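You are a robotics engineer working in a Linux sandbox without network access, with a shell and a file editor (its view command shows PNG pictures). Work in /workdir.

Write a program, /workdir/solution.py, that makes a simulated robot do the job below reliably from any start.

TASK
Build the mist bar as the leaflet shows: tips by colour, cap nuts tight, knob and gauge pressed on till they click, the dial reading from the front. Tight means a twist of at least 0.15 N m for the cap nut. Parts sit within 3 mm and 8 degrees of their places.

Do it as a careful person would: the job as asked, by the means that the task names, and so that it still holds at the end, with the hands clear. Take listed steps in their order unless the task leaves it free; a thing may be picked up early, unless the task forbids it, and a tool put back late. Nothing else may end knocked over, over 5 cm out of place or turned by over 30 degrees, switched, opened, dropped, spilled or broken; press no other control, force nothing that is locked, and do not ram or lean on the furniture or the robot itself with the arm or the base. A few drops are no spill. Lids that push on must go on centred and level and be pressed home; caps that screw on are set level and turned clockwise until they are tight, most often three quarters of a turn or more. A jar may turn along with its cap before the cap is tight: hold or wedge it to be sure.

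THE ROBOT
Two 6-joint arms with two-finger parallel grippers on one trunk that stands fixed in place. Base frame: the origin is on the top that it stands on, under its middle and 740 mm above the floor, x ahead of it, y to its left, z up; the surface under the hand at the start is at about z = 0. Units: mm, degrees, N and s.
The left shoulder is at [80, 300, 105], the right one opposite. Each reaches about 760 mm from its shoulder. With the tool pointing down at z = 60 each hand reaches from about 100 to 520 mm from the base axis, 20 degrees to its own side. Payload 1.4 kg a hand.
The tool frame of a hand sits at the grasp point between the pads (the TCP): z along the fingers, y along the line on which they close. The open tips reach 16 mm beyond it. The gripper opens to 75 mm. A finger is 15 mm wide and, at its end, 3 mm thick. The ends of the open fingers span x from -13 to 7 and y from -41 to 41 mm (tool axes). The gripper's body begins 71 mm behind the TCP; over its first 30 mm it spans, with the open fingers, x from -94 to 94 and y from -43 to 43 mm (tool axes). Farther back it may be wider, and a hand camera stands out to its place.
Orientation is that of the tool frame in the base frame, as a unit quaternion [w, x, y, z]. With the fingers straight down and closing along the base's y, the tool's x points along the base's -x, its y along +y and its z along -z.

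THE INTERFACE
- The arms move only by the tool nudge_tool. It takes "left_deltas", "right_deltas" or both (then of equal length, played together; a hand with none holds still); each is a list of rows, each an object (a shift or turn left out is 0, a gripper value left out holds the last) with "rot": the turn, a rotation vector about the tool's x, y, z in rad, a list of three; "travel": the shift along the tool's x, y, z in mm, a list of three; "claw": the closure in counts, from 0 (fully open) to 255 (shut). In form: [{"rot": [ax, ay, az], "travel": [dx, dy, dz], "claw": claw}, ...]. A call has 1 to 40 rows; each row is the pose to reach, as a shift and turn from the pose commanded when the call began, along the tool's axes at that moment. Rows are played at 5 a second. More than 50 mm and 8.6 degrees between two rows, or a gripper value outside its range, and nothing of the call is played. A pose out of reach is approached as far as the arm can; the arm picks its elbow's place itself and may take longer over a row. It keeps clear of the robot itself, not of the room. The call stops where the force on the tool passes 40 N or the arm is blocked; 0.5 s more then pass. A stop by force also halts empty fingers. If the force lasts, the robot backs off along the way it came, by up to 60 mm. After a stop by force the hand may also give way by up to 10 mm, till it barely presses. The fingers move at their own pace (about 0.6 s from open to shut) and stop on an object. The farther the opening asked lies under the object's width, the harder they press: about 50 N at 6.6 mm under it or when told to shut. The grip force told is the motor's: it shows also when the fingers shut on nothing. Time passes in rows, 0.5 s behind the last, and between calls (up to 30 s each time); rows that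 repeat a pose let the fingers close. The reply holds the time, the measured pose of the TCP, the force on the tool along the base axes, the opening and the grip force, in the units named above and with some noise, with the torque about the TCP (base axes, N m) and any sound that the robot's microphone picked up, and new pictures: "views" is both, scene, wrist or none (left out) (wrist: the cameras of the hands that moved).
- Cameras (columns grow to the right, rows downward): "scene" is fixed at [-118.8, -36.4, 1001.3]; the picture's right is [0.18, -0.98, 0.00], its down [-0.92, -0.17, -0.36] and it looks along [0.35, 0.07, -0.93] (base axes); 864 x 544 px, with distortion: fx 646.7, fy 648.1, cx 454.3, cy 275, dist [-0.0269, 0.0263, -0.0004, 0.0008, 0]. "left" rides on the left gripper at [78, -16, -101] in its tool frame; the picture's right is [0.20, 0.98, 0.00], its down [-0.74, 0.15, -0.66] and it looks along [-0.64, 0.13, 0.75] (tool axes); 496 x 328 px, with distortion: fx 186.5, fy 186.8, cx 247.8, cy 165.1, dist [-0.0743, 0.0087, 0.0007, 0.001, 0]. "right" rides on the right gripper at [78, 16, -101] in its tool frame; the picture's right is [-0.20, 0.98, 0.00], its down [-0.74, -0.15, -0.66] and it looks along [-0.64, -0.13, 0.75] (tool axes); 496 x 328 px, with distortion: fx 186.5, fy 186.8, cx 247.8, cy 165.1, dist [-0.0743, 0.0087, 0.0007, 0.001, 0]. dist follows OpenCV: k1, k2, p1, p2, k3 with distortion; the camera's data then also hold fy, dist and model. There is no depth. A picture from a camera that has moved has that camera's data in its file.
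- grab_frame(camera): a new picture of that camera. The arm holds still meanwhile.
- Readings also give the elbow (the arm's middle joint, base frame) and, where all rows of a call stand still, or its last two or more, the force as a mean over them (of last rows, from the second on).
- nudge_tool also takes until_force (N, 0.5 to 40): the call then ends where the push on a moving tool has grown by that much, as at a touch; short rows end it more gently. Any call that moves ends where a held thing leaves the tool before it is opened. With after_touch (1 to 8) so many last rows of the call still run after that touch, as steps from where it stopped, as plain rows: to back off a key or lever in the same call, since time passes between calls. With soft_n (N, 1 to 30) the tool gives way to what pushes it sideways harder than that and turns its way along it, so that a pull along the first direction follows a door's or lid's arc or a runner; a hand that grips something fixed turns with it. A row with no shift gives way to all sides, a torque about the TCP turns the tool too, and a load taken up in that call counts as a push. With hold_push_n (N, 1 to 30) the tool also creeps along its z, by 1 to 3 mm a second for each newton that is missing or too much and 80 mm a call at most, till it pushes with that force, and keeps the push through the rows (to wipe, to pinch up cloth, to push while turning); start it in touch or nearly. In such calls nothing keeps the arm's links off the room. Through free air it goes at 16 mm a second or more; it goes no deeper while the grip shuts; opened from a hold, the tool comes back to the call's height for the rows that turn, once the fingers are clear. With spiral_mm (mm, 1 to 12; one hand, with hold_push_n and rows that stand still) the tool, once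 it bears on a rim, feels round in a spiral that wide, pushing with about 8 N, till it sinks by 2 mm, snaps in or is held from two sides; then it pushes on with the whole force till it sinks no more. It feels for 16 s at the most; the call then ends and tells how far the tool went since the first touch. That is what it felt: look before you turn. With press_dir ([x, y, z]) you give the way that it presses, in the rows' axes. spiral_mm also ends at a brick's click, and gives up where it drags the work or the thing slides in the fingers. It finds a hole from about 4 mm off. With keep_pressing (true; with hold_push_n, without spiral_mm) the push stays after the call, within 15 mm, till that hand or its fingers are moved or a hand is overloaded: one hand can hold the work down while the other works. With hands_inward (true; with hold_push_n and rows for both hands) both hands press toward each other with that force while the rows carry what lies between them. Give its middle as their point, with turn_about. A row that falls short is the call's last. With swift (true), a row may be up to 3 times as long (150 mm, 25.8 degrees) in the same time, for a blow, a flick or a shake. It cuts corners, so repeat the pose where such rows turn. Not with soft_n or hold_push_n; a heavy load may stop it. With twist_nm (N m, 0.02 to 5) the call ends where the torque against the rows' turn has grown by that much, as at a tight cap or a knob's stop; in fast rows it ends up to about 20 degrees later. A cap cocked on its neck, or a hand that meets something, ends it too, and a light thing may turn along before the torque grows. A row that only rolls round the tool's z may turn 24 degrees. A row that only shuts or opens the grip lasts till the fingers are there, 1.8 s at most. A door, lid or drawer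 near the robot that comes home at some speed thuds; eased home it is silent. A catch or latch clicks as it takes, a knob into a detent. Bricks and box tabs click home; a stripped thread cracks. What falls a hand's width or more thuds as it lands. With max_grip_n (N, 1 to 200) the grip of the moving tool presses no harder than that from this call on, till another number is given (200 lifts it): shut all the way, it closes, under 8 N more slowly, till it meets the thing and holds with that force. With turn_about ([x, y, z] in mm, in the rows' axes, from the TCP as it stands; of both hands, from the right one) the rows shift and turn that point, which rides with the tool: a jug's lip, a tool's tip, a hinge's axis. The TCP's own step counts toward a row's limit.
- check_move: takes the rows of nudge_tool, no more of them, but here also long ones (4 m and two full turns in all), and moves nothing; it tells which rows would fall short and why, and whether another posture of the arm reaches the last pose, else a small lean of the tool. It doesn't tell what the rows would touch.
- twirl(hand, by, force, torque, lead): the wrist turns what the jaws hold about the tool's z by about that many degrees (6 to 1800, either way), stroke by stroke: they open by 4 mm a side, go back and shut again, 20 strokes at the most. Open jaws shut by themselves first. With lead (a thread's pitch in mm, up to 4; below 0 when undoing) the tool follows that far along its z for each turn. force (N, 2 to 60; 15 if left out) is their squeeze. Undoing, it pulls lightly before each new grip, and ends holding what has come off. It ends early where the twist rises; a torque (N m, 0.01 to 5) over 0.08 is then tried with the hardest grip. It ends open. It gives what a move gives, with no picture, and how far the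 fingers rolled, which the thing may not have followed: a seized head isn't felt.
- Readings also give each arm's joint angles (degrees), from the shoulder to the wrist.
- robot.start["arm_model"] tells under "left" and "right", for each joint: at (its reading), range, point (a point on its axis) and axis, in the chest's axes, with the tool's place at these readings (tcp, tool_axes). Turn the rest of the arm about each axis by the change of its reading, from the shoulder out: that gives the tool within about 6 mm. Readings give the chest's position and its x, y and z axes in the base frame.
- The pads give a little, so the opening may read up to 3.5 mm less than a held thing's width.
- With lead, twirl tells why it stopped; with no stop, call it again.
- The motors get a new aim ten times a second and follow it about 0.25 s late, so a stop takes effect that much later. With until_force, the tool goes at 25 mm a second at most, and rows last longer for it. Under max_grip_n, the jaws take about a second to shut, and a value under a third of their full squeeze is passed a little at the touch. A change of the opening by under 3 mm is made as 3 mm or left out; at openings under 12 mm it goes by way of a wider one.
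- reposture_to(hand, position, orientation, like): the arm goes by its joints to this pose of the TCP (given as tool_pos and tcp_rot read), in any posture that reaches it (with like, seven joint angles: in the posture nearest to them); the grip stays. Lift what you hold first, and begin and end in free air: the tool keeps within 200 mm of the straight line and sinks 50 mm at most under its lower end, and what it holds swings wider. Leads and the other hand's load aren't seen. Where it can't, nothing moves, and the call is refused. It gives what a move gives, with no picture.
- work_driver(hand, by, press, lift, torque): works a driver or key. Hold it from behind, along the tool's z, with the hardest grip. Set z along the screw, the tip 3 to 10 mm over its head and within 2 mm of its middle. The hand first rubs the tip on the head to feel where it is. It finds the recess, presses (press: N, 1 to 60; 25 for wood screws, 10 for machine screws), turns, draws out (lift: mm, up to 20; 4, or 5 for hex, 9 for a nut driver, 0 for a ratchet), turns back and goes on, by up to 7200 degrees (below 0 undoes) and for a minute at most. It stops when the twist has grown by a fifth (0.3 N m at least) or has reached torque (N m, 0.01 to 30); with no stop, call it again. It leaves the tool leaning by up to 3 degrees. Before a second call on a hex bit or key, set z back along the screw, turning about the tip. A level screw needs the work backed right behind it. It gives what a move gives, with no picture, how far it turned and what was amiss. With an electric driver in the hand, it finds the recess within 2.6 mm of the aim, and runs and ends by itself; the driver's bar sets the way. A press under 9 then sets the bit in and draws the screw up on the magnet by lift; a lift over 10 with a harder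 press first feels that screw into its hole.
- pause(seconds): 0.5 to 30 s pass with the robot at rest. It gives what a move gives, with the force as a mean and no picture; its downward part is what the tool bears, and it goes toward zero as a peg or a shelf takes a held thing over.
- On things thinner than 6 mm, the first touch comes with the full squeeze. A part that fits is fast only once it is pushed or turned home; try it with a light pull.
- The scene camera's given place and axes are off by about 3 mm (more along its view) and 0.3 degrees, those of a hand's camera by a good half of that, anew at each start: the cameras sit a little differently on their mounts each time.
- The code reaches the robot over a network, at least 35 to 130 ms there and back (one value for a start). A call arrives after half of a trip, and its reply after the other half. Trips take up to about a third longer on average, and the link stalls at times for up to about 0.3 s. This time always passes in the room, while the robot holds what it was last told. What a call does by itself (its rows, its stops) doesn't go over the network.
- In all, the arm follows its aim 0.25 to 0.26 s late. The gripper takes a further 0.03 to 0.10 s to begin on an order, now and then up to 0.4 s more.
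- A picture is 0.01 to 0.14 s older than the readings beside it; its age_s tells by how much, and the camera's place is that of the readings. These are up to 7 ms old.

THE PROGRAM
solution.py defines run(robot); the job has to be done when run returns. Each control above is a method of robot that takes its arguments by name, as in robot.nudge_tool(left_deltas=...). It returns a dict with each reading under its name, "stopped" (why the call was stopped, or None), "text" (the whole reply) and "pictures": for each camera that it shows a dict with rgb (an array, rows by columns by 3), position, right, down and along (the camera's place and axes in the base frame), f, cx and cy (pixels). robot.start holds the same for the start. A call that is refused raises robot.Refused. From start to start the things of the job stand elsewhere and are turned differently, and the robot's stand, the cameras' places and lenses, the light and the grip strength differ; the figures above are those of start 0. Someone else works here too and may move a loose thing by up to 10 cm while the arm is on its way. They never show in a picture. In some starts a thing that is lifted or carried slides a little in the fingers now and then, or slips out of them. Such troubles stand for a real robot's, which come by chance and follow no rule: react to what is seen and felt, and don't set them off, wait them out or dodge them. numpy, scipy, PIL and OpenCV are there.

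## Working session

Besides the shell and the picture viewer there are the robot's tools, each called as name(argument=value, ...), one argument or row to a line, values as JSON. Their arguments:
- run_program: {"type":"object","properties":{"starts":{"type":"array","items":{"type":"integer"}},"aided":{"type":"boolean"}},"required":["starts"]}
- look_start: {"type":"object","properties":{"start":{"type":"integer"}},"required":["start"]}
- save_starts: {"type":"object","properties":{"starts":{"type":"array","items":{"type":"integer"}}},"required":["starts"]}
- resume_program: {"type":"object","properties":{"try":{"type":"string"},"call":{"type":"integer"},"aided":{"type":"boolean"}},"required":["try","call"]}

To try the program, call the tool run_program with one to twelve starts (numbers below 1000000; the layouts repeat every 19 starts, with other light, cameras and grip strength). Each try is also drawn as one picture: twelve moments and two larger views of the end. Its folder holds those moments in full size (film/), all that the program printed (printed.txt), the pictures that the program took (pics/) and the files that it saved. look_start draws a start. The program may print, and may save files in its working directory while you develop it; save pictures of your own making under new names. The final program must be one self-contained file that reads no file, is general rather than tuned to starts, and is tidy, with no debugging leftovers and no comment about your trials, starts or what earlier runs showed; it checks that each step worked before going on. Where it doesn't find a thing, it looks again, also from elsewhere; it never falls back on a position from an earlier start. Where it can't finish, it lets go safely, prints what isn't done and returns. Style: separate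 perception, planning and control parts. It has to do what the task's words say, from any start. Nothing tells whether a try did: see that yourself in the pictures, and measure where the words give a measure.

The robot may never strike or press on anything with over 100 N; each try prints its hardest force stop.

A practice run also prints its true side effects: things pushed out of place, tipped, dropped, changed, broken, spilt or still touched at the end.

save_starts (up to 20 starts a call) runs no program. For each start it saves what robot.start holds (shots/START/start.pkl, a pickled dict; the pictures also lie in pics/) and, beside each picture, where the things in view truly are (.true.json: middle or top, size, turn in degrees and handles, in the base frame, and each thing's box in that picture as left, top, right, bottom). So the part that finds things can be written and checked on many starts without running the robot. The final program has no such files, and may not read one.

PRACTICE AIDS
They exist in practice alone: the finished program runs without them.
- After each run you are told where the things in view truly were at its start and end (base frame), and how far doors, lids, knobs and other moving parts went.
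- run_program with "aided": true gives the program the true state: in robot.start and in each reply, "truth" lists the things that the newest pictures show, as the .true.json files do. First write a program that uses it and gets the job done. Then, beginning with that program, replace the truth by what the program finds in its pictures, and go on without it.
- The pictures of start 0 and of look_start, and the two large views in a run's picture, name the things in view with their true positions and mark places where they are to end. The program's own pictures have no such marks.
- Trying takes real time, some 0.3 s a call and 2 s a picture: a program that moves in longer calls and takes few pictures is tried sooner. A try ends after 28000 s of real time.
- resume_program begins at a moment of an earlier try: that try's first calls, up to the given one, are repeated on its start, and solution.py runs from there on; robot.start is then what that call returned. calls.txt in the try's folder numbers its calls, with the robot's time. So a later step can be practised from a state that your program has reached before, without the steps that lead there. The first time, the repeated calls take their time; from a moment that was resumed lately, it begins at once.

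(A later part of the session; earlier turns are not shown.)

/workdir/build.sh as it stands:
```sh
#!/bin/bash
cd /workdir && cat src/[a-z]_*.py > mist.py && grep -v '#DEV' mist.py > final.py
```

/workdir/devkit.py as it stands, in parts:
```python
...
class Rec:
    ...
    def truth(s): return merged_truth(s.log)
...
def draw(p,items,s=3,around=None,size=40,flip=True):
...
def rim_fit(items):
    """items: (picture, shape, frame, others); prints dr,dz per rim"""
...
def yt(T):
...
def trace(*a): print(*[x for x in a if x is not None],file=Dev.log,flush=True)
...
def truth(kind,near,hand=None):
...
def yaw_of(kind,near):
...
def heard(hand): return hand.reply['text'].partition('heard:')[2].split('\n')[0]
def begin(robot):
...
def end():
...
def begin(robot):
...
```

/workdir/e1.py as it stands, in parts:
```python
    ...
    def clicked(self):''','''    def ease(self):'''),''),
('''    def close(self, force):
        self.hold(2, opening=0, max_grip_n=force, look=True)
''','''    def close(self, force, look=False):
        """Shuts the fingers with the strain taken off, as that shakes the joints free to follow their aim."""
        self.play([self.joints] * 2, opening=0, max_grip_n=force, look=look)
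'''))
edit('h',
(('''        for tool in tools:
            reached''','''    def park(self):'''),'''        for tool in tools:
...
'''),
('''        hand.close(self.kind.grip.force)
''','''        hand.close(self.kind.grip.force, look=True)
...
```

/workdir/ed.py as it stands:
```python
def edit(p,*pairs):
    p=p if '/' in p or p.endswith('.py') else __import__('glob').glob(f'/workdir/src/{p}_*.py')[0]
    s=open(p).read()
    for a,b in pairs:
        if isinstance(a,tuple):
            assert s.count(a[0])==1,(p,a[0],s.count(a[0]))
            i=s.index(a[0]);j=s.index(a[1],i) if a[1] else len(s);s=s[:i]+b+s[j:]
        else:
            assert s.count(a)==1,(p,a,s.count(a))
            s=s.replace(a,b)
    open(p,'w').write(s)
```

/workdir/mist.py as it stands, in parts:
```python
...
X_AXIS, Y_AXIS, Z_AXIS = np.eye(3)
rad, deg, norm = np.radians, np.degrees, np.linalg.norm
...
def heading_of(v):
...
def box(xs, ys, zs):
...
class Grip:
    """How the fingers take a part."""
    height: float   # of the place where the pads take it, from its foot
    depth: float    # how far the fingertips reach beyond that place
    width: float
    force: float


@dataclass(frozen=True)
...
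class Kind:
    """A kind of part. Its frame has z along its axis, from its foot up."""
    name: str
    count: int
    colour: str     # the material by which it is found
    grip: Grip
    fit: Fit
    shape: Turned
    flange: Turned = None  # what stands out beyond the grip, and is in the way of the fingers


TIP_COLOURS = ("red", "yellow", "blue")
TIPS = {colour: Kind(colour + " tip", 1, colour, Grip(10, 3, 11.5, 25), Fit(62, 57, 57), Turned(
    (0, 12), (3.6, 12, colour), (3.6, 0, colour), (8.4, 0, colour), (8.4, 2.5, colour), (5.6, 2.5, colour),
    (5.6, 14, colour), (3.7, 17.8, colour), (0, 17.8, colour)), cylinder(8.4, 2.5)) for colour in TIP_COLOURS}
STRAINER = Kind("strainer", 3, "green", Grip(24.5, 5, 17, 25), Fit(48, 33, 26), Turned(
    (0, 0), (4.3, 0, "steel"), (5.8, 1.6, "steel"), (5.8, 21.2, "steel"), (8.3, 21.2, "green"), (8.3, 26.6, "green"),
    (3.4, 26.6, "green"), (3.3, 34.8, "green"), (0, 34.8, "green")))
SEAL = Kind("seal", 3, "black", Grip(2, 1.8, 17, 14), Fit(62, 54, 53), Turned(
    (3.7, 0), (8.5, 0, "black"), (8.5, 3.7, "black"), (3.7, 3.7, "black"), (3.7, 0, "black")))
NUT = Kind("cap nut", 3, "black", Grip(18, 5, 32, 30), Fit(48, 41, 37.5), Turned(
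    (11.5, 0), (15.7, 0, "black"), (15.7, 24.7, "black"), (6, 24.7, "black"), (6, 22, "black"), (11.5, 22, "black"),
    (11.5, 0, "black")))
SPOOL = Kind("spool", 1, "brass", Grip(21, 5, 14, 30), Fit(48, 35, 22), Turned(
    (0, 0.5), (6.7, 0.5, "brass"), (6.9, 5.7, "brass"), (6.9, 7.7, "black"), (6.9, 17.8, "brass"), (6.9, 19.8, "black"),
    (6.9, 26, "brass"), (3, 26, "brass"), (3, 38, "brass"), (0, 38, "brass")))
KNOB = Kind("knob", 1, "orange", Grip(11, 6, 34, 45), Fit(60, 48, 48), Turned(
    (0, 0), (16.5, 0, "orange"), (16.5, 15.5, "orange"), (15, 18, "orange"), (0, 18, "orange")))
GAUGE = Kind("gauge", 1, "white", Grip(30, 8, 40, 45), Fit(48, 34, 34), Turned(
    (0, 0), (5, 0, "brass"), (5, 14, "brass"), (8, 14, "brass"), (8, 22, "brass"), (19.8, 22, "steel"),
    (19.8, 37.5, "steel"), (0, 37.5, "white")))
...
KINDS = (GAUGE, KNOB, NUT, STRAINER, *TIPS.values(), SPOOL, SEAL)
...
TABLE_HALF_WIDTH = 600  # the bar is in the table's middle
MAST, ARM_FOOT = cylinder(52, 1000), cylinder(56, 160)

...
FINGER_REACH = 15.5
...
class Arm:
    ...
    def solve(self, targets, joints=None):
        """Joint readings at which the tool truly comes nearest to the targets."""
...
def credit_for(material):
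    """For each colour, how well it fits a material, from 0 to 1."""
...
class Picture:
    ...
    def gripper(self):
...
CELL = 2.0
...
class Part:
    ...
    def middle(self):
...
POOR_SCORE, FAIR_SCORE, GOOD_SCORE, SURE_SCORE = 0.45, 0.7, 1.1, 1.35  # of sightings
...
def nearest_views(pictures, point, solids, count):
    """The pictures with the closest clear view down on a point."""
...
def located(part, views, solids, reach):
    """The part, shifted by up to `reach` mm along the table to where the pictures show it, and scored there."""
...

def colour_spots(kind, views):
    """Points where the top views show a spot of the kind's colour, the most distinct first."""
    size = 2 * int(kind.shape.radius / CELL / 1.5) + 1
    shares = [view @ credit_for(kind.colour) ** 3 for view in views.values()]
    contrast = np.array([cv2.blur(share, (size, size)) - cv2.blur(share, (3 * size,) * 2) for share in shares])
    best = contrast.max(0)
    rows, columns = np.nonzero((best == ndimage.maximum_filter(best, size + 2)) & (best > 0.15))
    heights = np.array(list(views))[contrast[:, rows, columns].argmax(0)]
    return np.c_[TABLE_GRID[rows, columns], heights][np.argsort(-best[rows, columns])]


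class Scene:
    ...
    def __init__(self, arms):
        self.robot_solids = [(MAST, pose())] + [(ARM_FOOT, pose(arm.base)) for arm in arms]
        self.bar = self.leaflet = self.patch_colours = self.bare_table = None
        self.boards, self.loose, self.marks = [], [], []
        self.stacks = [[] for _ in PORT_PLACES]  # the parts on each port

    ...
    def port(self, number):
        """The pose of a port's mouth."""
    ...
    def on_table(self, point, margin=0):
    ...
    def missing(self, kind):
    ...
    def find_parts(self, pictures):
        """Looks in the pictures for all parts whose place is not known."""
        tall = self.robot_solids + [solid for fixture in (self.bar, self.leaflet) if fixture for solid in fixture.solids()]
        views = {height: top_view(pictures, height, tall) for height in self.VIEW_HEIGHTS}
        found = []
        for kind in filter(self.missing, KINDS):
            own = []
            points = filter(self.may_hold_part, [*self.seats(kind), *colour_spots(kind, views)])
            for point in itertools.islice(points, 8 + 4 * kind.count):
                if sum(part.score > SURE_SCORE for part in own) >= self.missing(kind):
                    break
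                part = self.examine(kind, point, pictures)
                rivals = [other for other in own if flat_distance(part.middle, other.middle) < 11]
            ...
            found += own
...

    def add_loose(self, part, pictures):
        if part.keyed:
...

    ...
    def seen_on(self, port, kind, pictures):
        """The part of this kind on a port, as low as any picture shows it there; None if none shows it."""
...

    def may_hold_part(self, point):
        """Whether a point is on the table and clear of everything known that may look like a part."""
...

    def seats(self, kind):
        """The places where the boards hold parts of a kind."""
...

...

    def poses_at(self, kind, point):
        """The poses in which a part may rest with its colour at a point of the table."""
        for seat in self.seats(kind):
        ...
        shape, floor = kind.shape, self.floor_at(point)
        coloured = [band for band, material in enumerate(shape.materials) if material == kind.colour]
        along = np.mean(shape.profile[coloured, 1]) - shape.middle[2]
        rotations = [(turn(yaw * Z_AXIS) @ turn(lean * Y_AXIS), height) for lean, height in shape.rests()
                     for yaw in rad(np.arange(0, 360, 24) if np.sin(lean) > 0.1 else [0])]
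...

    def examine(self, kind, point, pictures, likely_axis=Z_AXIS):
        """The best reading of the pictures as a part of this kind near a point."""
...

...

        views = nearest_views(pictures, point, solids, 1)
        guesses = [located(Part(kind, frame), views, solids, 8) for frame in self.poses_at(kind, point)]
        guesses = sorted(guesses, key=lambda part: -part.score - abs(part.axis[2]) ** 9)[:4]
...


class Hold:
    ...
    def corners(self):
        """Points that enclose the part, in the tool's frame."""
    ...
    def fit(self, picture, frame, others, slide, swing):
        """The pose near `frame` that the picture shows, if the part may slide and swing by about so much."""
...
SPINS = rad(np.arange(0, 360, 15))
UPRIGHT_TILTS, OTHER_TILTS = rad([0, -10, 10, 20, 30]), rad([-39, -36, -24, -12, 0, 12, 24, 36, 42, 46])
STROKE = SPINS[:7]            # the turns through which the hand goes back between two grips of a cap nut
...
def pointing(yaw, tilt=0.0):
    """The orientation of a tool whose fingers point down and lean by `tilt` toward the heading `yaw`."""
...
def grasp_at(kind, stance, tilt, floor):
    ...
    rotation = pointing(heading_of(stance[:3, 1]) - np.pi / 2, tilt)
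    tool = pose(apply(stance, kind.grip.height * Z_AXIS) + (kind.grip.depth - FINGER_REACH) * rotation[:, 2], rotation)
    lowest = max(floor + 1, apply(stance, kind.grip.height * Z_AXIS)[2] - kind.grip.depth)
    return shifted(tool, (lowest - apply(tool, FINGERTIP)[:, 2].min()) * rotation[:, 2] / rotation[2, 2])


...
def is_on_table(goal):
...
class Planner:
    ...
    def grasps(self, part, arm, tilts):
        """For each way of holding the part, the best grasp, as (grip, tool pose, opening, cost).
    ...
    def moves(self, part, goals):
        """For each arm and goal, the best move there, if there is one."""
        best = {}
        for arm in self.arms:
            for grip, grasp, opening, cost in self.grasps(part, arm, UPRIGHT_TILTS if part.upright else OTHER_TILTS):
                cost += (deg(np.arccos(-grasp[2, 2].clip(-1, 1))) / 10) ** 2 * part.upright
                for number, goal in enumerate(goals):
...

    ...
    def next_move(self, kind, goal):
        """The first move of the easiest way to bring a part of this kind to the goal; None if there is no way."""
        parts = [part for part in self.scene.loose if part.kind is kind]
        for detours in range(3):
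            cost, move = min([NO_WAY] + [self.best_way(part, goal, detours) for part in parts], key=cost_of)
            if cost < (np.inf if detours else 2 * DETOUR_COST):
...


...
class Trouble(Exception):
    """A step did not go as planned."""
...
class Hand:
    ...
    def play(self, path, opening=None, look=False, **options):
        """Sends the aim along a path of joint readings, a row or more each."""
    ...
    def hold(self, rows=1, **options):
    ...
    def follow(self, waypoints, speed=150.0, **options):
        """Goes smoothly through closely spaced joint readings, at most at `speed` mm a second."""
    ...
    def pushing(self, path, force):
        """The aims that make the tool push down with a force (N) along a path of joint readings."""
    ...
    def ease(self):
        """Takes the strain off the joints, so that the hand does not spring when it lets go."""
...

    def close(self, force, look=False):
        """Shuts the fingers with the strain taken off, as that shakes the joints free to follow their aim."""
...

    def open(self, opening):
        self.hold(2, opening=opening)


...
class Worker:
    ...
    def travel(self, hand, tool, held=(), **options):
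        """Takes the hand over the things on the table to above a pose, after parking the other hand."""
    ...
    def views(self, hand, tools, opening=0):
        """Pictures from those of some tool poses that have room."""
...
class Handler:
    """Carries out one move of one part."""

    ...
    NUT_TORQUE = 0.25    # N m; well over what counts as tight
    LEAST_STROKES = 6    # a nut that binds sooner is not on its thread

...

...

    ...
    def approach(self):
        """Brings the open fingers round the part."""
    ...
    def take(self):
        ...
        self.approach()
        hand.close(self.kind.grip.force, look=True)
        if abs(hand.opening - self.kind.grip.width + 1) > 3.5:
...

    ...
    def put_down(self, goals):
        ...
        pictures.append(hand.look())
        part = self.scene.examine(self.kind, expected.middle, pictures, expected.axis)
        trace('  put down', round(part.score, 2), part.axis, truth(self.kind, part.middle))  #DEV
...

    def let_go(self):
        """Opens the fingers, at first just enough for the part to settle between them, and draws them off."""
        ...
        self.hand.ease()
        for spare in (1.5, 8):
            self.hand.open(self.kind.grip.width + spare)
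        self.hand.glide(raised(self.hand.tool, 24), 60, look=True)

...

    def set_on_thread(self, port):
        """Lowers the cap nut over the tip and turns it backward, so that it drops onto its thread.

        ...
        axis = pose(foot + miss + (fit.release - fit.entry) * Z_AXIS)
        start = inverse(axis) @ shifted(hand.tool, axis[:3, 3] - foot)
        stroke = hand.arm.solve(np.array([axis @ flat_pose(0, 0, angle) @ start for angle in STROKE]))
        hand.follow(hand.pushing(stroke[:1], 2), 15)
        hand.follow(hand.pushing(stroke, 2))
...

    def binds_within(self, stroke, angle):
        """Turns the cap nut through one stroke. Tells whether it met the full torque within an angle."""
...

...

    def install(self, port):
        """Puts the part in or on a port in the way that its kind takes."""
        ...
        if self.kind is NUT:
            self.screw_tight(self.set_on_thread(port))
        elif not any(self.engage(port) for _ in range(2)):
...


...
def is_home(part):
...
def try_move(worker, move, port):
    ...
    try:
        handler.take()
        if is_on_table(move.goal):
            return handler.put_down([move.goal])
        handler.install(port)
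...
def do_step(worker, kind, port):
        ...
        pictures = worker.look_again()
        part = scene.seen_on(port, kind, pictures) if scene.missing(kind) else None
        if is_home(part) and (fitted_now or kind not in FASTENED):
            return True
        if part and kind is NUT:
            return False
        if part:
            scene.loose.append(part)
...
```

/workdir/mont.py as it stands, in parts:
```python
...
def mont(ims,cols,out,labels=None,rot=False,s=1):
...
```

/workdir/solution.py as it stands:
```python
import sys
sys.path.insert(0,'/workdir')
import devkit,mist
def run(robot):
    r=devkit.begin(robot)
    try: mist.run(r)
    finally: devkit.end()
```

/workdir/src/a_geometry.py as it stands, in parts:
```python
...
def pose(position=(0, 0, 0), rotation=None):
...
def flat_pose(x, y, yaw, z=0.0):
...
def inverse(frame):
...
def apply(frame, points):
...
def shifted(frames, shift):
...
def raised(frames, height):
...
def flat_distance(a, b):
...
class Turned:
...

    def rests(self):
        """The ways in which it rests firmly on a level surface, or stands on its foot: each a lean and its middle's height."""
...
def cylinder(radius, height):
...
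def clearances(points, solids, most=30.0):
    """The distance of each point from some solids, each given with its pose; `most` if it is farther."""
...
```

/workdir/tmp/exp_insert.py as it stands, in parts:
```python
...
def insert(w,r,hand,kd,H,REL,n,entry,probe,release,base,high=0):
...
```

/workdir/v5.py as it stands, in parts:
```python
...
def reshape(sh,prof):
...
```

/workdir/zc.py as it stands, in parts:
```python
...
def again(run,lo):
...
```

View /workdir/tmp/m.png

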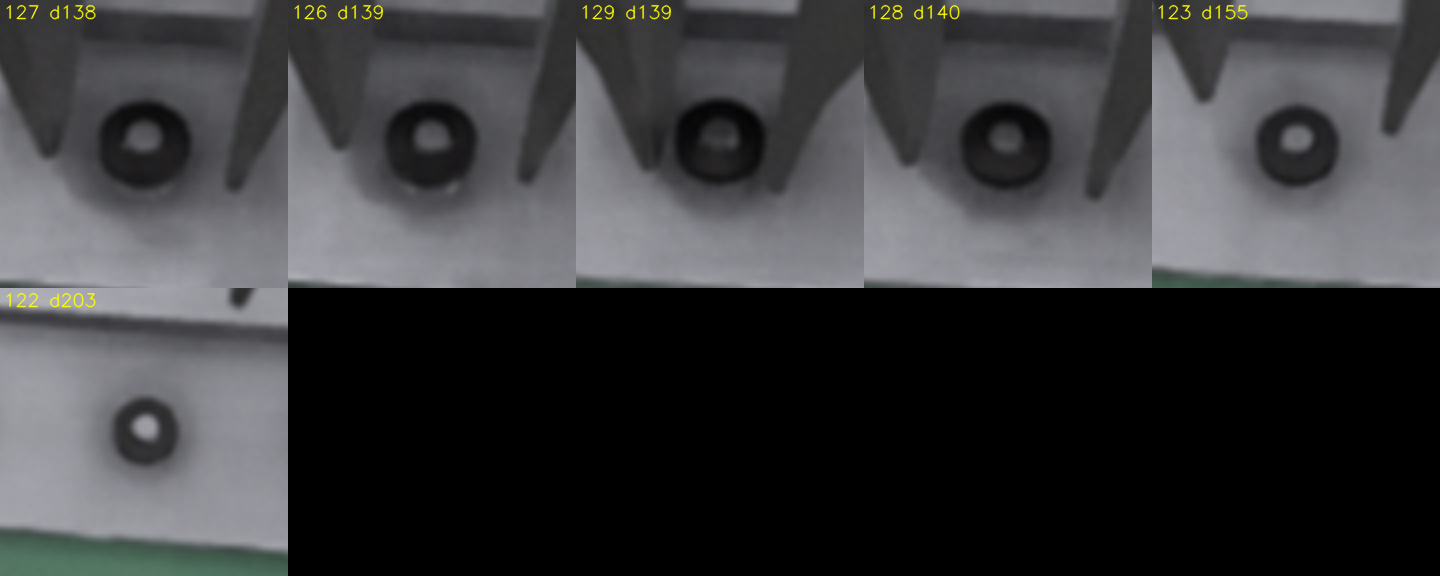

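```bash
cd /workdir; export OMP_NUM_THREADS=1; cat > t.py <<'E'
from ed import edit
edit('b',
('    width: float\n    force: float\n','    width: float\n    force: float\n    setback: float = 0.0  # by how much that place lies toward the broad side of the pads\n'),
('    colour: str     # the material by which it is found','    colours: tuple  # the materials by which it is found'),
('Kind(colour + " tip", 1, colour, ','Kind(colour + " tip", 1, (colour,), '),
('3, "green", Grip','3, ("green",), Grip'),('3, "black", Grip(2, 1.8, 17, 14)','3, ("black",), Grip(2, 2.4, 17, 14)'),
('3, "black", Grip(18, 5, 32, 30)','3, ("black",), Grip(18, 5, 32, 30, 2)'),('1, "brass", Grip','1, ("brass",), Grip'),('1, "orange", Grip','1, ("orange",), Grip'),
('1, "white", Grip','1, ("white", "brass"), Grip'),
('MAST, ARM_FOOT = cylinder(52, 1000), cylinder(56, 160)','MAST, ARM_BASE = cylinder(52, 1000), (cylinder(56, 160), box((-37, 37), (-101, 101), (0, 4)))'))
edit('e',
(('def colour_spots','    contrast = '),'''def colour_spots(shape, colour, views):
    """Points where the top views show a spot like a part's surface of that colour, the most distinct first."""
    size = 2 * int(shape.rims_of(colour)[:, 0].max() / CELL / 1.5) + 1
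    shares = [view @ credit_for(colour) ** 3 for view in views.values()]
'''),
('[(ARM_FOOT, pose(arm.base)) for arm in arms]','[(solid, pose(arm.base)) for arm in arms for solid in ARM_BASE]'),
(('        found = []\n        for kind in filter(self.missing','    def add_loose'),'''        found = [part for kind in filter(self.missing, KINDS) for part in self.candidates(kind, views, pictures)]
        for part in sorted(found, key=lambda part: -part.score):
            if self.missing(part.kind) and self.may_hold(part.kind, part.middle):
                self.add_loose(part, pictures)

    def candidates(self, kind, views, pictures):
        """What may be parts of a kind, on the boards' seats and at spots of its colours in some top views."""
        found = []
        for colour in kind.colours:
            points = (point for point in (*self.seats(kind), *colour_spots(kind.shape, colour, views))
                      if self.may_hold(kind, point, 4))
            for point in itertools.islice(points, 8 + 4 * kind.count):
                if sum(part.score > SURE_SCORE for part in found) >= self.missing(kind):
                    return found
                part = self.examine(kind, point, pictures, colour)
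                rivals = [other for other in found if flat_distance(part.middle, other.middle) < 11]
                if part.score > max([FAIR_SCORE] + [other.score for other in rivals]) and self.may_hold(kind, part.middle):
                    found = [other for other in found if other not in rivals] + [part]
        return found

'''),
(('    def may_hold_part','    def seats('),'''    def find_on(self, port, kind, pictures):
        """The part of this kind on a port, unless all of its kind are clearly seen elsewhere."""
        weakest = min((part for part in self.loose if part.kind is kind), default=None, key=lambda part: part.score)
        if not self.missing(kind) and weakest.score > GOOD_SCORE:
            return None
        part = self.seen_on(port, kind, pictures)
        if part and not self.missing(kind):
            self.loose.remove(weakest)
        return part

    def may_hold(self, kind, point, slack=0):
        """Whether a part's middle may lie at a point: on the table, and clear of everything that may look like it."""
        holes = [apply(board.pose, hole) for board in self.boards for hole in board.layout.holes]
        taken = holes + [part.middle for part in self.loose] + [self.port(number)[:3, 3] for number in range(5)]
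        solids = self.robot_solids + self.bar.solids()[1:] + (self.leaflet.solids() if self.leaflet else [])
        room = clearances(np.array([(*point[:2], height) for height in (2, 40)]), solids).min()
        needed = max(3, min(kind.shape.radius, kind.shape.middle[2]) - 3 - slack)
        return self.on_table(point) and flat_distance(taken, point).min() > 11 and room > needed

'''),
('''    def poses_at(self, kind, point):
        """The poses in which a part may rest with its colour at a point of the table."""''','''    def poses_at(self, kind, point, colour):
        """The poses in which a part may rest at a point, with its surface of a colour there or else its middle."""'''),
('''        coloured = [band for band, material in enumerate(shape.materials) if material == kind.colour]
        along = np.mean(shape.profile[coloured, 1]) - shape.middle[2]
''','''        along = shape.rims_of(colour)[:, 1].mean() - shape.middle[2] if colour else 0
'''),
('def examine(self, kind, point, pictures, likely_axis=Z_AXIS)','def examine(self, kind, point, pictures, colour=None, likely_axis=Z_AXIS)'),
('self.poses_at(kind, point)]','self.poses_at(kind, point, colour)]'))
edit('a',('    def rests(self):','''    def rims_of(self, material):
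        """The radius and height of both rims of each band of a material."""
        bands = np.flatnonzero(np.array(self.materials) == material)
        return self.profile[np.r_[bands, bands + 1]]

    def rests(self):'''))
edit('f',
('''    tool = pose(apply(stance, kind.grip.height * Z_AXIS) + (kind.grip.depth - FINGER_REACH) * rotation[:, 2], rotation)
    lowest = max(floor + 1, apply(stance, kind.grip.height * Z_AXIS)[2] - kind.grip.depth)
''','''    pinch = apply(stance, kind.grip.height * Z_AXIS)
    tool = pose(pinch + rotation @ (kind.grip.setback, 0, kind.grip.depth - FINGER_REACH), rotation)
    lowest = max(floor + 1, pinch[2] - kind.grip.depth)
'''),
('''        best = {}
        for arm in self.arms:
            for grip, grasp, opening, cost in self.grasps(part, arm, UPRIGHT_TILTS if part.upright else OTHER_TILTS):
''','''        best, tilts = {}, OTHER_TILTS if all(map(is_on_table, goals)) else FITTING_TILTS
        for arm in self.arms:
            for grip, grasp, opening, cost in self.grasps(part, arm, tilts):
'''),
('UPRIGHT_TILTS, OTHER_TILTS =','FITTING_TILTS, OTHER_TILTS ='),
('''        parts = [part for part in self.scene.loose if part.kind is kind]
''','''        parts = [part for part in self.scene.loose if part.kind is kind]
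        parts = [part for part in parts if part.score > GOOD_SCORE - 0.15] or parts
'''))
edit('g',
(('    def close(self','    def open('),'''    def close(self, force):
        """Shuts the fingers with the strain taken off, as that shakes the joints free to follow their aim."""
        self.play([self.joints] * 3, opening=0, max_grip_n=force)
        for _ in range(4):
            if self.reply[self.side + "_grip_force"] < 0.4 * force:
                self.hold(2)

'''))
edit('i',
('hand.close(self.kind.grip.force, look=True)','hand.close(self.kind.grip.force)'),
('pictures, expected.axis)','pictures, likely_axis=expected.axis)'),
('    LEAST_STROKES = 6    # a nut that binds sooner is not on its thread','    LEAST_STROKES = 9    # quarter turns that a cap nut takes before it can be home'),
('''        for spare in (1.5, 8):
''','''        for spare in (1.5, 8) if self.hand.opening > 2 else ():
'''),
('''        start = inverse(axis) @ shifted(hand.tool, axis[:3, 3] - foot)
        stroke = hand.arm.solve(np.array([axis @ flat_pose(0, 0, angle) @ start for angle in STROKE]))
''','''        stroke = self.stroke_from(shifted(hand.tool, axis[:3, 3] - foot), axis)
'''),
('''    def set_on_thread(self, port):''','''    def stroke_from(self, tool, axis):
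        """Joint readings that turn the tool anticlockwise about the upright z of a frame."""
        return self.hand.arm.solve(np.array([axis @ flat_pose(0, 0, angle) @ inverse(axis) @ tool for angle in STROKE]))

    def set_on_thread(self, port):'''),
(('    def binds_within','    def install'),'''    def binds_in(self, stroke):
        """Turns the cap nut clockwise with a fresh grip. Tells whether it met the full torque or threw the fingers off."""
        hand = self.hand
        hand.ease()
        hand.open(self.kind.grip.width + 9)
        hand.follow(stroke[stroke[:, 5] * np.sign(stroke[-1, 5] - stroke[0, 5]) >= hand.joints[5] * np.sign(stroke[-1, 5] - stroke[0, 5])])
        hand.close(60)
        try:
            hand.follow(hand.pushing(stroke[::-1], 2), twist_nm=self.NUT_TORQUE)
        except Stopped as stop:
            if "torque" not in str(stop) and "left the tool" not in str(stop):
                raise
            trace('   turned %.0f' % deg(hand.joints[5] - stroke[-1, 5]), hand.opening, yaw_of(self.kind, self.move.goal[:3, 3]))  #DEV
            return True
        if len(stroke) < 7: trace('   short lag %.1f' % deg(hand.aim - hand.joints)[5], hand.opening, yaw_of(self.kind, self.move.goal[:3, 3]))  #DEV
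        return False

    def screw_tight(self, stroke, least_strokes):
        """Turns the cap nut, stroke by stroke, till it has bound twice. A short stroke follows the first time."""
        binds = []
        for count in range(least_strokes + 10):
            binds.append(self.binds_in(stroke[-3:] if any(binds[-1:]) else stroke) and count >= least_strokes)
            if count < 1 or count > 10: trace('  stroke', count, self.hand.tool[:3, 3], yt(self.hand.tool), truth(self.kind, self.move.goal[:3, 3] + 12 * Z_AXIS, self.hand), yaw_of(self.kind, self.move.goal[:3, 3]), heard(self.hand))  #DEV
            if self.hand.opening < self.kind.grip.width / 2 and not binds[-1]:
                raise Trouble("the fingers have lost the cap nut")
            if sum(binds) > 1 or self.hand.opening < self.kind.grip.width / 2:
                return
        raise Trouble("the cap nut does not get tight")

    def screw_on(self):
        """Tightens a cap nut that stands on its port already."""
        move = self.move
        move.grasp = move.part.pose @ inverse(move.goal) @ move.release
        self.approach()
        axis = pose(move.part.pose[:3, 3])
        self.screw_tight(self.stroke_from(raised(self.hand.tool, self.kind.fit.release - axis[2, 3]), axis), 0)
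        self.scene.loose.remove(move.part)
        self.let_go()

'''),
('self.screw_tight(self.set_on_thread(port))','self.screw_tight(self.set_on_thread(port), self.LEAST_STROKES)'))
edit('i',
('''        hand.follow(stroke[stroke[:, 5] * np.sign(stroke[-1, 5] - stroke[0, 5]) >= hand.joints[5] * np.sign(stroke[-1, 5] - stroke[0, 5])])
''','''        hand.follow(stroke[np.abs(stroke - hand.joints).sum(1).argmin():])
'''),
('for count in range(least_strokes + 10):','for count in range(20):'))
edit('j',
('''    try:
        handler.take()
''','''    try:
        if move.part.kind is NUT and flat_distance(move.part.middle, move.goal[:3, 3]) < 5 and not is_on_table(move.goal):
            handler.screw_on()
            return True
        handler.take()
'''),
(('        part = scene.seen_on(port, kind, pictures) if','        if is_home(part) and'),'        part = scene.find_on(port, kind, pictures)\n'),
('''        if part and kind is NUT:
            return False
''',''))
E
python t.py; ./build.sh;  python zc.py 029_start11 801 825 866 900 979 > tmp/a.txt & python zc.py 029_start4 487 > tmp/b.txt; python zc.py 029_start7 >> tmp/b.txt; wait; cat tmp/a.txt tmp/b.txt
```

```text
029_start11 | 801 | 21 | 26s | missing | [] | gauge 1.08 [272.  80.  20.] e2 L90/90 0.4+0.7 0.4+0.7 0.3+0.7 0.6+0.6 0.4+0.7
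029_start11 | 825 | 16 | 26s | missing | [] | gauge 1.09 [272.  79.  20.] e2 L90/90 0.3+0.7 0.3+0.7 0.2+0.7 0.4+0.7 0.3+0.7
029_start11 | 866 | 18 | 30s | missing | [] | gauge 1.13 [286. 382.  29.] e303 L56/90 0.2+0.4 0.5+0.8 0.3+0.6 0.4+0.7
029_start11 | 900 | 20 | 27s | missing | [] | gauge 1.06 [272.  79.  20.] e2 L90/90 0.3+0.6 0.4+0.7 0.3+0.7 0.6+0.6 0.4+0.7
029_start11 | 979 | 18 | 26s | missing | [] | gauge 1.07 [274.  80.  20.] e1 L90/90 0.4+0.7 0.4+0.7 0.4+0.7 0.4+0.7 0.3+0.7
029_start4 | 487 | 21 | 17s | missing | ['cap nut'] | spool 1.28 [ 175. -227.    7.] e1 L90/90 0.4+0.8 0.5+0.8 0.5+0.8 0.3+0.8 0.5+0.8
029_start7 | 119 | 21 | 16s | missing | []
029_start7 | 184 | 24 | 20s | missing | [] | strainer 1.27 [104. 179.  17.] e4 L0/0 0.6+0.8 0.3+0.8 0.5+0.7 | spool 1.15 [ 220. -240.   19.] e2 L0/0 0.6+0.6 0.5+0.7 0.5+0.6 0.4+0.7 0.4+0.6
029_start7 | 347 | 20 | 16s | missing | [] | gauge 1.68 [ 378. -393.   23.] e3 L0/0 0.8+0.9 0.8+0.9 0.8+0.9 0.8+0.9 0.7+0.9
```

```bash
cd /workdir; export OMP_NUM_THREADS=1; cat > t.py <<'E'
from zc import *
mist.trace=lambda *a:None
ims=[];items=[]
for lo in (801,825,900):
    sc,pics,T=again('029_start11',lo)
    p=sc.examine(GAUGE,np.array([274,79,24.]),pics);S=sc.solids()
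    for v in nearest_views(pics,p.middle,S,4):
        q=located(p,[v],S,2);items.append((v,GAUGE.shape,q.pose,S+v.gripper()))
        ims.append(np.ascontiguousarray(draw(v,q.solids(),5,p.middle,34)))
rim_fit(items)
mont(ims[:8],4,'tmp/m.png',s=1)
E
python t.py
```

```text
    ('rim', 5.0, 0.0) n 192 w0.72 dr,dz [-1.67 -0.03]
    ('rim', 5.0, 14.0) n 89 w0.80 dr,dz [-0.51 -0.02]
    ('rim', 8.0, 14.0) n 236 w0.67 dr,dz [ 0.88 -0.09]
    ('rim', 8.0, 22.0) n 134 w0.68 dr,dz [-0.36 -1.26]
    ('rim', 19.8, 22.0) n 609 w0.57 dr,dz [ 0.38 -0.16]
    ('rim', 19.8, 37.5) n 412 w0.80 dr,dz [-0.01  0.12]
    ('side', 5.0, 0) n 175 w0.65 dr,dz [-0.37  0.  ]
    ('side', 8.0, 0) n 82 w0.75 dr,dz [0.37 0.  ]
    ('side', 20.0, 0) n 171 w0.57 dr,dz [-0.07  0.  ]
```

View /workdir/tmp/m.png

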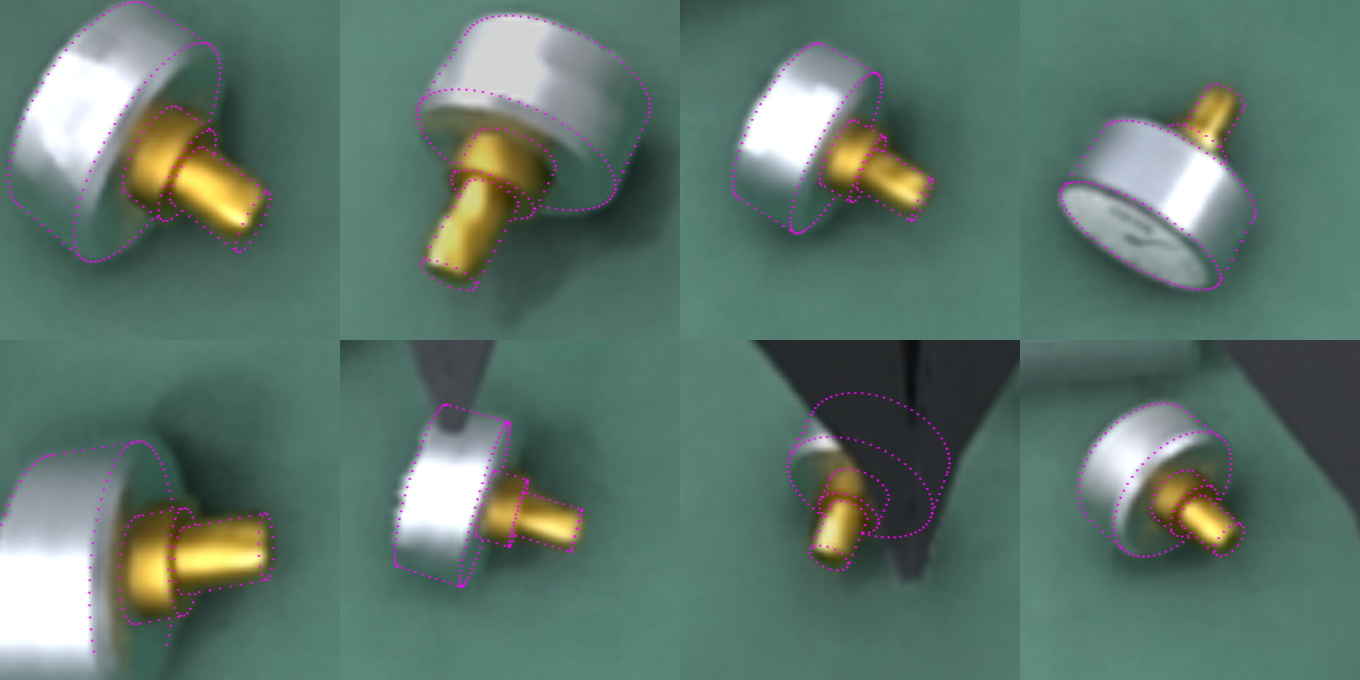

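```bash
cd /workdir; export OMP_NUM_THREADS=1; cat > t.py <<'E'
from ed import edit
edit('b',('''    (0, 0), (5, 0, "brass"), (5, 14, "brass"), (8, 14, "brass"), (8, 22, "brass"), (19.8, 22, "steel"),
    (19.8, 37.5, "steel"), (0, 37.5, "white")))''','''    (0, 0), (3.7, 0, "brass"), (4.8, 2, "brass"), (4.8, 14, "brass"), (8.5, 14, "brass"), (8.5, 21, "brass"),
    (20, 22, "steel"), (19.8, 37.5, "steel"), (0, 37.5, "white")))'''))
edit('a',('''        radii, heights = np.linspace(self.profile[:-1], self.profile[1:], 20).T
        slices = radii ** 2 * np.diff(self.profile[:, 1])[:, None]
        weight_height = (slices * heights).sum() / slices.sum()
''',''),('(0, weight_height)','(0, self.weight_height)'),('up * (weight_height -','up * (self.weight_height -'),
('''        (r0, z0), (r1, z1) = self.profile[:-1].T''','''        radii, heights = np.linspace(self.profile[:-1], self.profile[1:], 20).T
        self.weight_height = np.average(heights, weights=radii ** 2 * np.diff(self.profile[:, 1])[:, None])
        (r0, z0), (r1, z1) = self.profile[:-1].T'''))
edit('f',('0].max(), shape.middle[2])','0].max(), shape.weight_height)'))
edit('c',(('    scores = np.zeros((2 * reach + 1,) * 2, "f4")','@dataclass\nclass Sighting'),'''    scores, total = np.zeros((2 * reach + 1,) * 2, "f4"), 0
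    for material in set(shape.materials):
        mine = (np.array(shape.materials)[bands] == material).reshape(square) & shown
        if material == "steel":  # it mirrors its surroundings, so it tells little
            weights = 0.35 * mine
        else:
            weights = mine - 0.8 * (ndimage.binary_dilation(mine, iterations=4) & free & ~ndimage.binary_dilation(inside))
        scores += cv2.matchTemplate(credit_for(material)[seen], weights.astype("f4"), cv2.TM_CCORR)
        total += weights[mine].sum()
    return scores / max(total, 1)


'''))
E
python t.py; ./build.sh;  python zc.py 029_start11 801 866 979 > tmp/a.txt & python zc.py 029_start7 184 347 > tmp/b.txt; wait; cat tmp/a.txt tmp/b.txt
cat > dev_drop.py <<'E'
import sys
sys.path.insert(0,'/workdir')
import devkit,mist,numpy as np
from mist import *
KEEP=lambda s:s[0] in (SPOOL,KNOB,GAUGE)
DROPS=[SPOOL,KNOB,GAUGE]
def run(robot):
    r=devkit.begin(robot);rng=np.random.default_rng(int(abs(robot.start['left_tool_pos'][2])*10));drops=list(DROPS)
    steps=mist.leaflet_steps;mist.leaflet_steps=lambda c:[s for s in steps(c) if KEEP(s)]
    carry=Handler.carry
    def dropping(s,goals,height):
        if s.kind in drops and not is_on_table(goals[0]):
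            drops.remove(s.kind);h=s.hand;a=h.tool[:3,3];b=goals[0][:3,3];p=a+(b-a)*rng.uniform(.2,.8)
            s.worker.travel(h,pose(np.r_[p[:2],30],pointing(heading_of(p-h.arm.base),rng.uniform(-.1,.5))),[s.hold.corners()])
            mist.trace('FORCED DROP',s.kind.name,h.tool[:3,3]);h.open(60);h.close(20);raise Trouble('dropped')
        return carry(s,goals,height)
    Handler.carry=dropping
    try: mist.run(r)
    finally: devkit.end()
E
cp dev_drop.py solution.py
```

```text
029_start11 | 801 | 21 | 28s | missing | [] | gauge 1.12 [273.  79.  20.] e1 L91/90 0.4+0.8 0.4+0.8 0.3+0.8 0.5+0.5 0.4+0.8
029_start11 | 866 | 18 | 29s | missing | [] | gauge 1.11 [274.  80.  20.] e1 L91/90 0.3+0.8 0.3+0.8 0.3+0.8 0.4+0.8 0.3+0.8
029_start11 | 979 | 18 | 29s | missing | [] | gauge 1.15 [274.  80.  20.] e1 L91/90 0.4+0.8 0.3+0.8 0.4+0.8 0.3+0.8 0.3+0.8
029_start7 | 184 | 24 | 23s | missing | [] | strainer 1.25 [104. 179.  17.] e4 L0/0 0.6+0.8 0.3+0.7 0.5+0.6 | spool 1.15 [ 220. -240.   19.] e2 L0/0 0.6+0.6 0.5+0.7 0.5+0.6 0.4+0.7 0.4+0.6
029_start7 | 347 | 20 | 17s | missing | []
```

run_program(
  starts=[1,2,3,5],
  aided=true,
)

```text
start 1: the program ran to its end; ended at 843 s after 401 calls; force stops 0; side effects: none; picture: runs/030_start1/film.png
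truly, at the start (base frame, mm): green strainer middle [434.0, 304.0, 18.0], turned -176.0 degrees; black seal middle [232.0, 195.0, 14.0], turned -90.0 degrees; red spray tip middle [319.0, -376.0, 13.0], turned -111.0 degrees; green strainer middle [109.0, 73.0, 18.0], turned -130.0 degrees; black seal middle [232.0, 140.0, 14.0], turned -90.0 degrees; yellow spray tip middle [138.0, -48.0, 9.0], turned 26.0 degrees; green strainer middle [429.0, 164.0, 18.0], turned 99.0 degrees; black seal middle [232.0, 85.0, 14.0], turned -90.0 degrees; blue spray tip middle [338.0, -324.0, 13.0], turned -111.0 degrees; brass valve spool middle [407.0, 92.0, 19.0], turned 137.0 degrees; cap nut middle [218.0, -3.0, 13.0], turned -151.0 degrees; cap nut middle [195.0, -59.0, 13.0], turned -86.0 degrees; orange valve knob middle [367.0, 204.0, 9.0], turned 110.0 degrees; pressure gauge middle [380.0, -383.0, 23.0], turned -111.0 degrees; tip board middle [368.0, -335.0, 7.0], turned -111.0 degrees; strainer board middle [258.0, 140.0, 9.0], turned -90.0 degrees
truly, at the end (base frame, mm): black seal middle [232.0, 195.0, 14.0], turned -90.0 degrees; red spray tip middle [319.0, -376.0, 13.0], turned -111.0 degrees; green strainer middle [109.0, 73.0, 18.0], turned -130.0 degrees; black seal middle [232.0, 140.0, 14.0], turned -90.0 degrees; yellow spray tip middle [138.0, -48.0, 9.0], turned 26.0 degrees; green strainer middle [429.0, 164.0, 18.0], turned 99.0 degrees; black seal middle [232.0, 85.0, 14.0], turned -90.0 degrees; blue spray tip middle [338.0, -324.0, 13.0], turned -111.0 degrees; cap nut middle [218.0, -3.0, 13.0], turned -151.0 degrees; cap nut middle [301.0, -69.0, 13.0], turned -87.0 degrees; cap nut middle [195.0, -59.0, 13.0], turned -86.0 degrees; orange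 valve knob middle [377.0, 65.0, 57.0], turned 12.0 degrees; pressure gauge middle [377.0, -185.0, 53.0], turned -90.0 degrees; tip board middle [368.0, -335.0, 7.0], turned -111.0 degrees; strainer board middle [258.0, 140.0, 9.0], turned -90.0 degrees
Trying again, as dropped.
Trying again, as the spool jams.
Trying again, as dropped.
Trying again, as dropped.

start 2: the program ran to its end; ended at 735 s after 332 calls; force stops 0; side effects: none; picture: runs/030_start2/film.png
truly, at the start (base frame, mm): green strainer middle [224.0, 445.0, 18.0], turned 172.0 degrees; black seal middle [171.0, 293.0, 14.0], turned -86.0 degrees; red spray tip middle [201.0, -269.0, 13.0], turned -65.0 degrees; green strainer middle [281.0, 72.0, 18.0], turned 92.0 degrees; black seal middle [175.0, 238.0, 14.0], turned -86.0 degrees; green strainer middle [399.0, 184.0, 18.0], turned -116.0 degrees; black seal middle [179.0, 183.0, 14.0], turned -86.0 degrees; brass valve spool middle [262.0, 33.0, 19.0], turned -176.0 degrees; cap nut middle [222.0, 103.0, 13.0], turned 81.0 degrees; cap nut middle [193.0, 44.0, 13.0], turned -98.0 degrees; cap nut middle [183.0, -43.0, 13.0], turned -111.0 degrees; orange valve knob middle [402.0, 328.0, 9.0], turned 136.0 degrees; pressure gauge middle [249.0, -231.0, 23.0], turned -65.0 degrees; leaflet middle [511.0, -76.0, 133.0], turned -99.0 degrees; tip board middle [207.0, -206.0, 7.0], turned -65.0 degrees; strainer board middle [201.0, 240.0, 9.0], turned -86.0 degrees
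truly, at the end (base frame, mm): green strainer middle [224.0, 445.0, 18.0], turned 172.0 degrees; black seal middle [171.0, 293.0, 14.0], turned -86.0 degrees; red spray tip middle [201.0, -269.0, 13.0], turned -65.0 degrees; green strainer middle [274.0, 106.0, 8.0], turned 24.0 degrees; black seal middle [175.0, 238.0, 14.0], turned -86.0 degrees; yellow spray tip middle [155.0, -169.0, 13.0], turned -65.0 degrees; green strainer middle [399.0, 184.0, 18.0], turned -116.0 degrees; black seal middle [179.0, 183.0, 14.0], turned -86.0 degrees; cap nut middle [222.0, 103.0, 13.0], turned 81.0 degrees; cap nut middle [193.0, 44.0, 13.0], turned -98.0 degrees; cap nut middle [183.0, -43.0, 13.0], turned -111.0 degrees; orange valve knob middle [327.0, 165.0, 57.0], turned 119.0 degrees; strainer board middle [201.0, 240.0, 9.0], turned -86.0 degrees; tip board middle [207.0, -206.0, 7.0], turned -65.0 degrees; leaflet middle [511.0, -76.0, 133.0], turned -99.0 degrees
Trying again, as dropped.
Trying again, as dropped.
Trying again, as dropped.

start 3: the program crashed; ended at 1945 s after 1300 calls; force stops 0; side effects: none; picture: runs/030_start3/film.png
truly, at the start (base frame, mm): green strainer middle [140.0, 105.0, 18.0], turned 82.0 degrees; black seal middle [240.0, 125.0, 14.0], turned -101.0 degrees; red spray tip middle [282.0, -473.0, 13.0], turned -96.0 degrees; green strainer middle [129.0, -39.0, 18.0], turned 82.0 degrees; black seal middle [230.0, 71.0, 14.0], turned -101.0 degrees; yellow spray tip middle [294.0, -364.0, 13.0], turned -96.0 degrees; green strainer middle [133.0, 147.0, 18.0], turned 0.0 degrees; black seal middle [219.0, 17.0, 14.0], turned -101.0 degrees; blue spray tip middle [288.0, -418.0, 13.0], turned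 -96.0 degrees; cap nut middle [261.0, -152.0, 13.0], turned -139.0 degrees; cap nut middle [312.0, -243.0, 13.0], turned -90.0 degrees; orange valve knob middle [397.0, 112.0, 9.0], turned 27.0 degrees; pressure gauge middle [343.0, -465.0, 23.0], turned -96.0 degrees; leaflet middle [534.0, -223.0, 133.0], turned -96.0 degrees; tip board middle [320.0, -422.0, 7.0], turned -96.0 degrees; strainer board middle [255.0, 66.0, 9.0], turned -101.0 degrees
truly, at the end (base frame, mm): green strainer middle [140.0, 105.0, 18.0], turned 82.0 degrees; black seal middle [240.0, 125.0, 14.0], turned -101.0 degrees; red spray tip middle [282.0, -473.0, 13.0], turned -96.0 degrees; green strainer middle [129.0, -39.0, 18.0], turned 82.0 degrees; black seal middle [230.0, 71.0, 14.0], turned -101.0 degrees; yellow spray tip middle [294.0, -364.0, 13.0], turned -96.0 degrees; green strainer middle [133.0, 147.0, 18.0], turned 0.0 degrees; black seal middle [219.0, 17.0, 14.0], turned -101.0 degrees; blue spray tip middle [288.0, -418.0, 13.0], turned -96.0 degrees; brass valve spool middle [377.0, -35.0, 41.0], turned -142.0 degrees; cap nut middle [241.0, -65.0, 13.0], turned 37.0 degrees; cap nut middle [261.0, -152.0, 13.0], turned -139.0 degrees; cap nut middle [312.0, -243.0, 13.0], turned -90.0 degrees; orange valve knob middle [349.0, 257.0, 9.0], turned 97.0 degrees; pressure gauge middle [343.0, -465.0, 23.0], turned -96.0 degrees; strainer board middle [255.0, 66.0, 9.0], turned -101.0 degrees
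Trying again, as dropped.
Trying again, as dropped.
Trying again, as the knob does not go in.
Trying again, as the knob does not go in.
Trying again, as the knob does not go in.
Trying again, as the knob does not go in.
Trying again, as the knob does not go in.
Trying again, as the knob does not go in.
Traceback (most recent call last):
  File "solution.py", line 18, in run
    try: mist.run(r)
         ~~~~~~~~^^^
  File "/workdir/mist.py", line 2319, in run
    if port not in blocked and do_step(worker, kind, port):
                               ~~~~~~~^^^^^^^^^^^^^^^^^^^^
  File "/workdir/mist.py", line 2303, in do_step
    pictures = worker.look_again()
  File "/workdir/mist.py", line 1903, in look_again
    pictures += self.views(hand, view_poses(hand, INNER_VIEWS + OUTER_VIEWS, change))
                ~~~~~~~~~~^^^^^^^^^^^^^^^^^^^^^^^^^^^^^^^^^^^^^^^^^^^^^^^^^^^^^^^^^^^
  File "/workdir/mist.py", line 1875, in views
    self.travel(hand, tool, opening=opening, look=True)
    ~~~~~~~~~~~^^^^^^^^^^^^^^^^^^^^^^^^^^^^^^^^^^^^^^^^
  File "/workdir/mist.py", line 1866, in travel
    hand.follow(path + hand.aim_for(end) - end, 200, **options)
    ~~~~~~~~~~~^^^^^^^^^^^^^^^^^^^^^^^^^^^^^^^^^^^^^^^^^^^^^^^^
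  File "/workdir/mist.py", line 1756, in follow
    self.play(list(path) + [path[-1]] * options.get("look", False), **options)
    ~~~~~~~~~^^^^^^^^^^^^^^^^^^^^^^^^^^^^^^^^^^^^^^^^^^^^^^^^^^^^^^^^^^^^^^^^^
  File "/workdir/mist.py", line 1716, in play
    self.send(self.robot.nudge_tool, **{self.side + "_deltas": rows}, views=views, **options)
    ~~~~~~~~~^^^^^^^^^^^^^^^^^^^^^^^^^^^^^^^^^^^^^^^^^^^^^^^^^^^^^^^^^^^^^^^^^^^^^^^^^^^^^^^^
  File "/workdir/mist.py", line 1689, in send
    self.take_in(control(**arguments))
                 ~~~~~~~^^^^^^^^^^^^^
  File "/workdir/devkit.py", line 19, in f
    if len(s.log)>Dev.cap: raise SystemError('too many calls')
                           ^^^^^^^^^^^^^^^^^^^^^^^^^^^^^^^^^^^
SystemError: too many calls

start 5: the program ran to its end; ended at 826 s after 363 calls; force stops 0; side effects: none; picture: runs/030_start5/film.png
truly, at the start (base frame, mm): green strainer middle [104.0, 122.0, 18.0], turned -28.0 degrees; black seal middle [264.0, 201.0, 14.0], turned -97.0 degrees; red spray tip middle [191.0, -348.0, 13.0], turned -86.0 degrees; green strainer middle [384.0, 146.0, 18.0], turned -149.0 degrees; black seal middle [256.0, 147.0, 14.0], turned -97.0 degrees; yellow spray tip middle [202.0, -261.0, 13.0], turned -166.0 degrees; green strainer middle [462.0, 92.0, 18.0], turned -54.0 degrees; black seal middle [249.0, 92.0, 14.0], turned -97.0 degrees; blue spray tip middle [187.0, -293.0, 13.0], turned -86.0 degrees; brass valve spool middle [119.0, -121.0, 19.0], turned 176.0 degrees; cap nut middle [247.0, 1.0, 13.0], turned -138.0 degrees; cap nut middle [276.0, -61.0, 13.0], turned -79.0 degrees; cap nut middle [211.0, -89.0, 13.0], turned -100.0 degrees; orange valve knob middle [494.0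, 164.0, 9.0], turned 89.0 degrees; pressure gauge middle [250.0, -329.0, 23.0], turned -86.0 degrees; tip board middle [219.0, -291.0, 7.0], turned -86.0 degrees
truly, at the end (base frame, mm): green strainer middle [104.0, 122.0, 18.0], turned -28.0 degrees; black seal middle [264.0, 201.0, 14.0], turned -97.0 degrees; red spray tip middle [191.0, -348.0, 13.0], turned -86.0 degrees; green strainer middle [384.0, 146.0, 18.0], turned -149.0 degrees; black seal middle [256.0, 147.0, 14.0], turned -97.0 degrees; yellow spray tip middle [202.0, -261.0, 13.0], turned -166.0 degrees; green strainer middle [462.0, 92.0, 18.0], turned -54.0 degrees; black seal middle [249.0, 92.0, 14.0], turned -97.0 degrees; blue spray tip middle [188.0, -293.0, 13.0], turned -86.0 degrees; cap nut middle [247.0, 1.0, 13.0], turned -138.0 degrees; cap nut middle [276.0, -61.0, 13.0], turned -79.0 degrees; cap nut middle [211.0, -89.0, 13.0], turned -100.0 degrees; orange valve knob middle [377.0, 65.0, 57.0], turned -22.0 degrees; pressure gauge middle [377.0, -185.0, 53.0], turned -90.0 degrees; tip board middle [219.0, -291.0, 7.0], turned -86.0 degrees; strainer board middle [282.0, 143.0, 9.0], turned -97.0 degrees
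Trying again, as dropped.
Trying again, as dropped.
Trying again, as dropped.
Trying again, as the gauge is not where it was.
```

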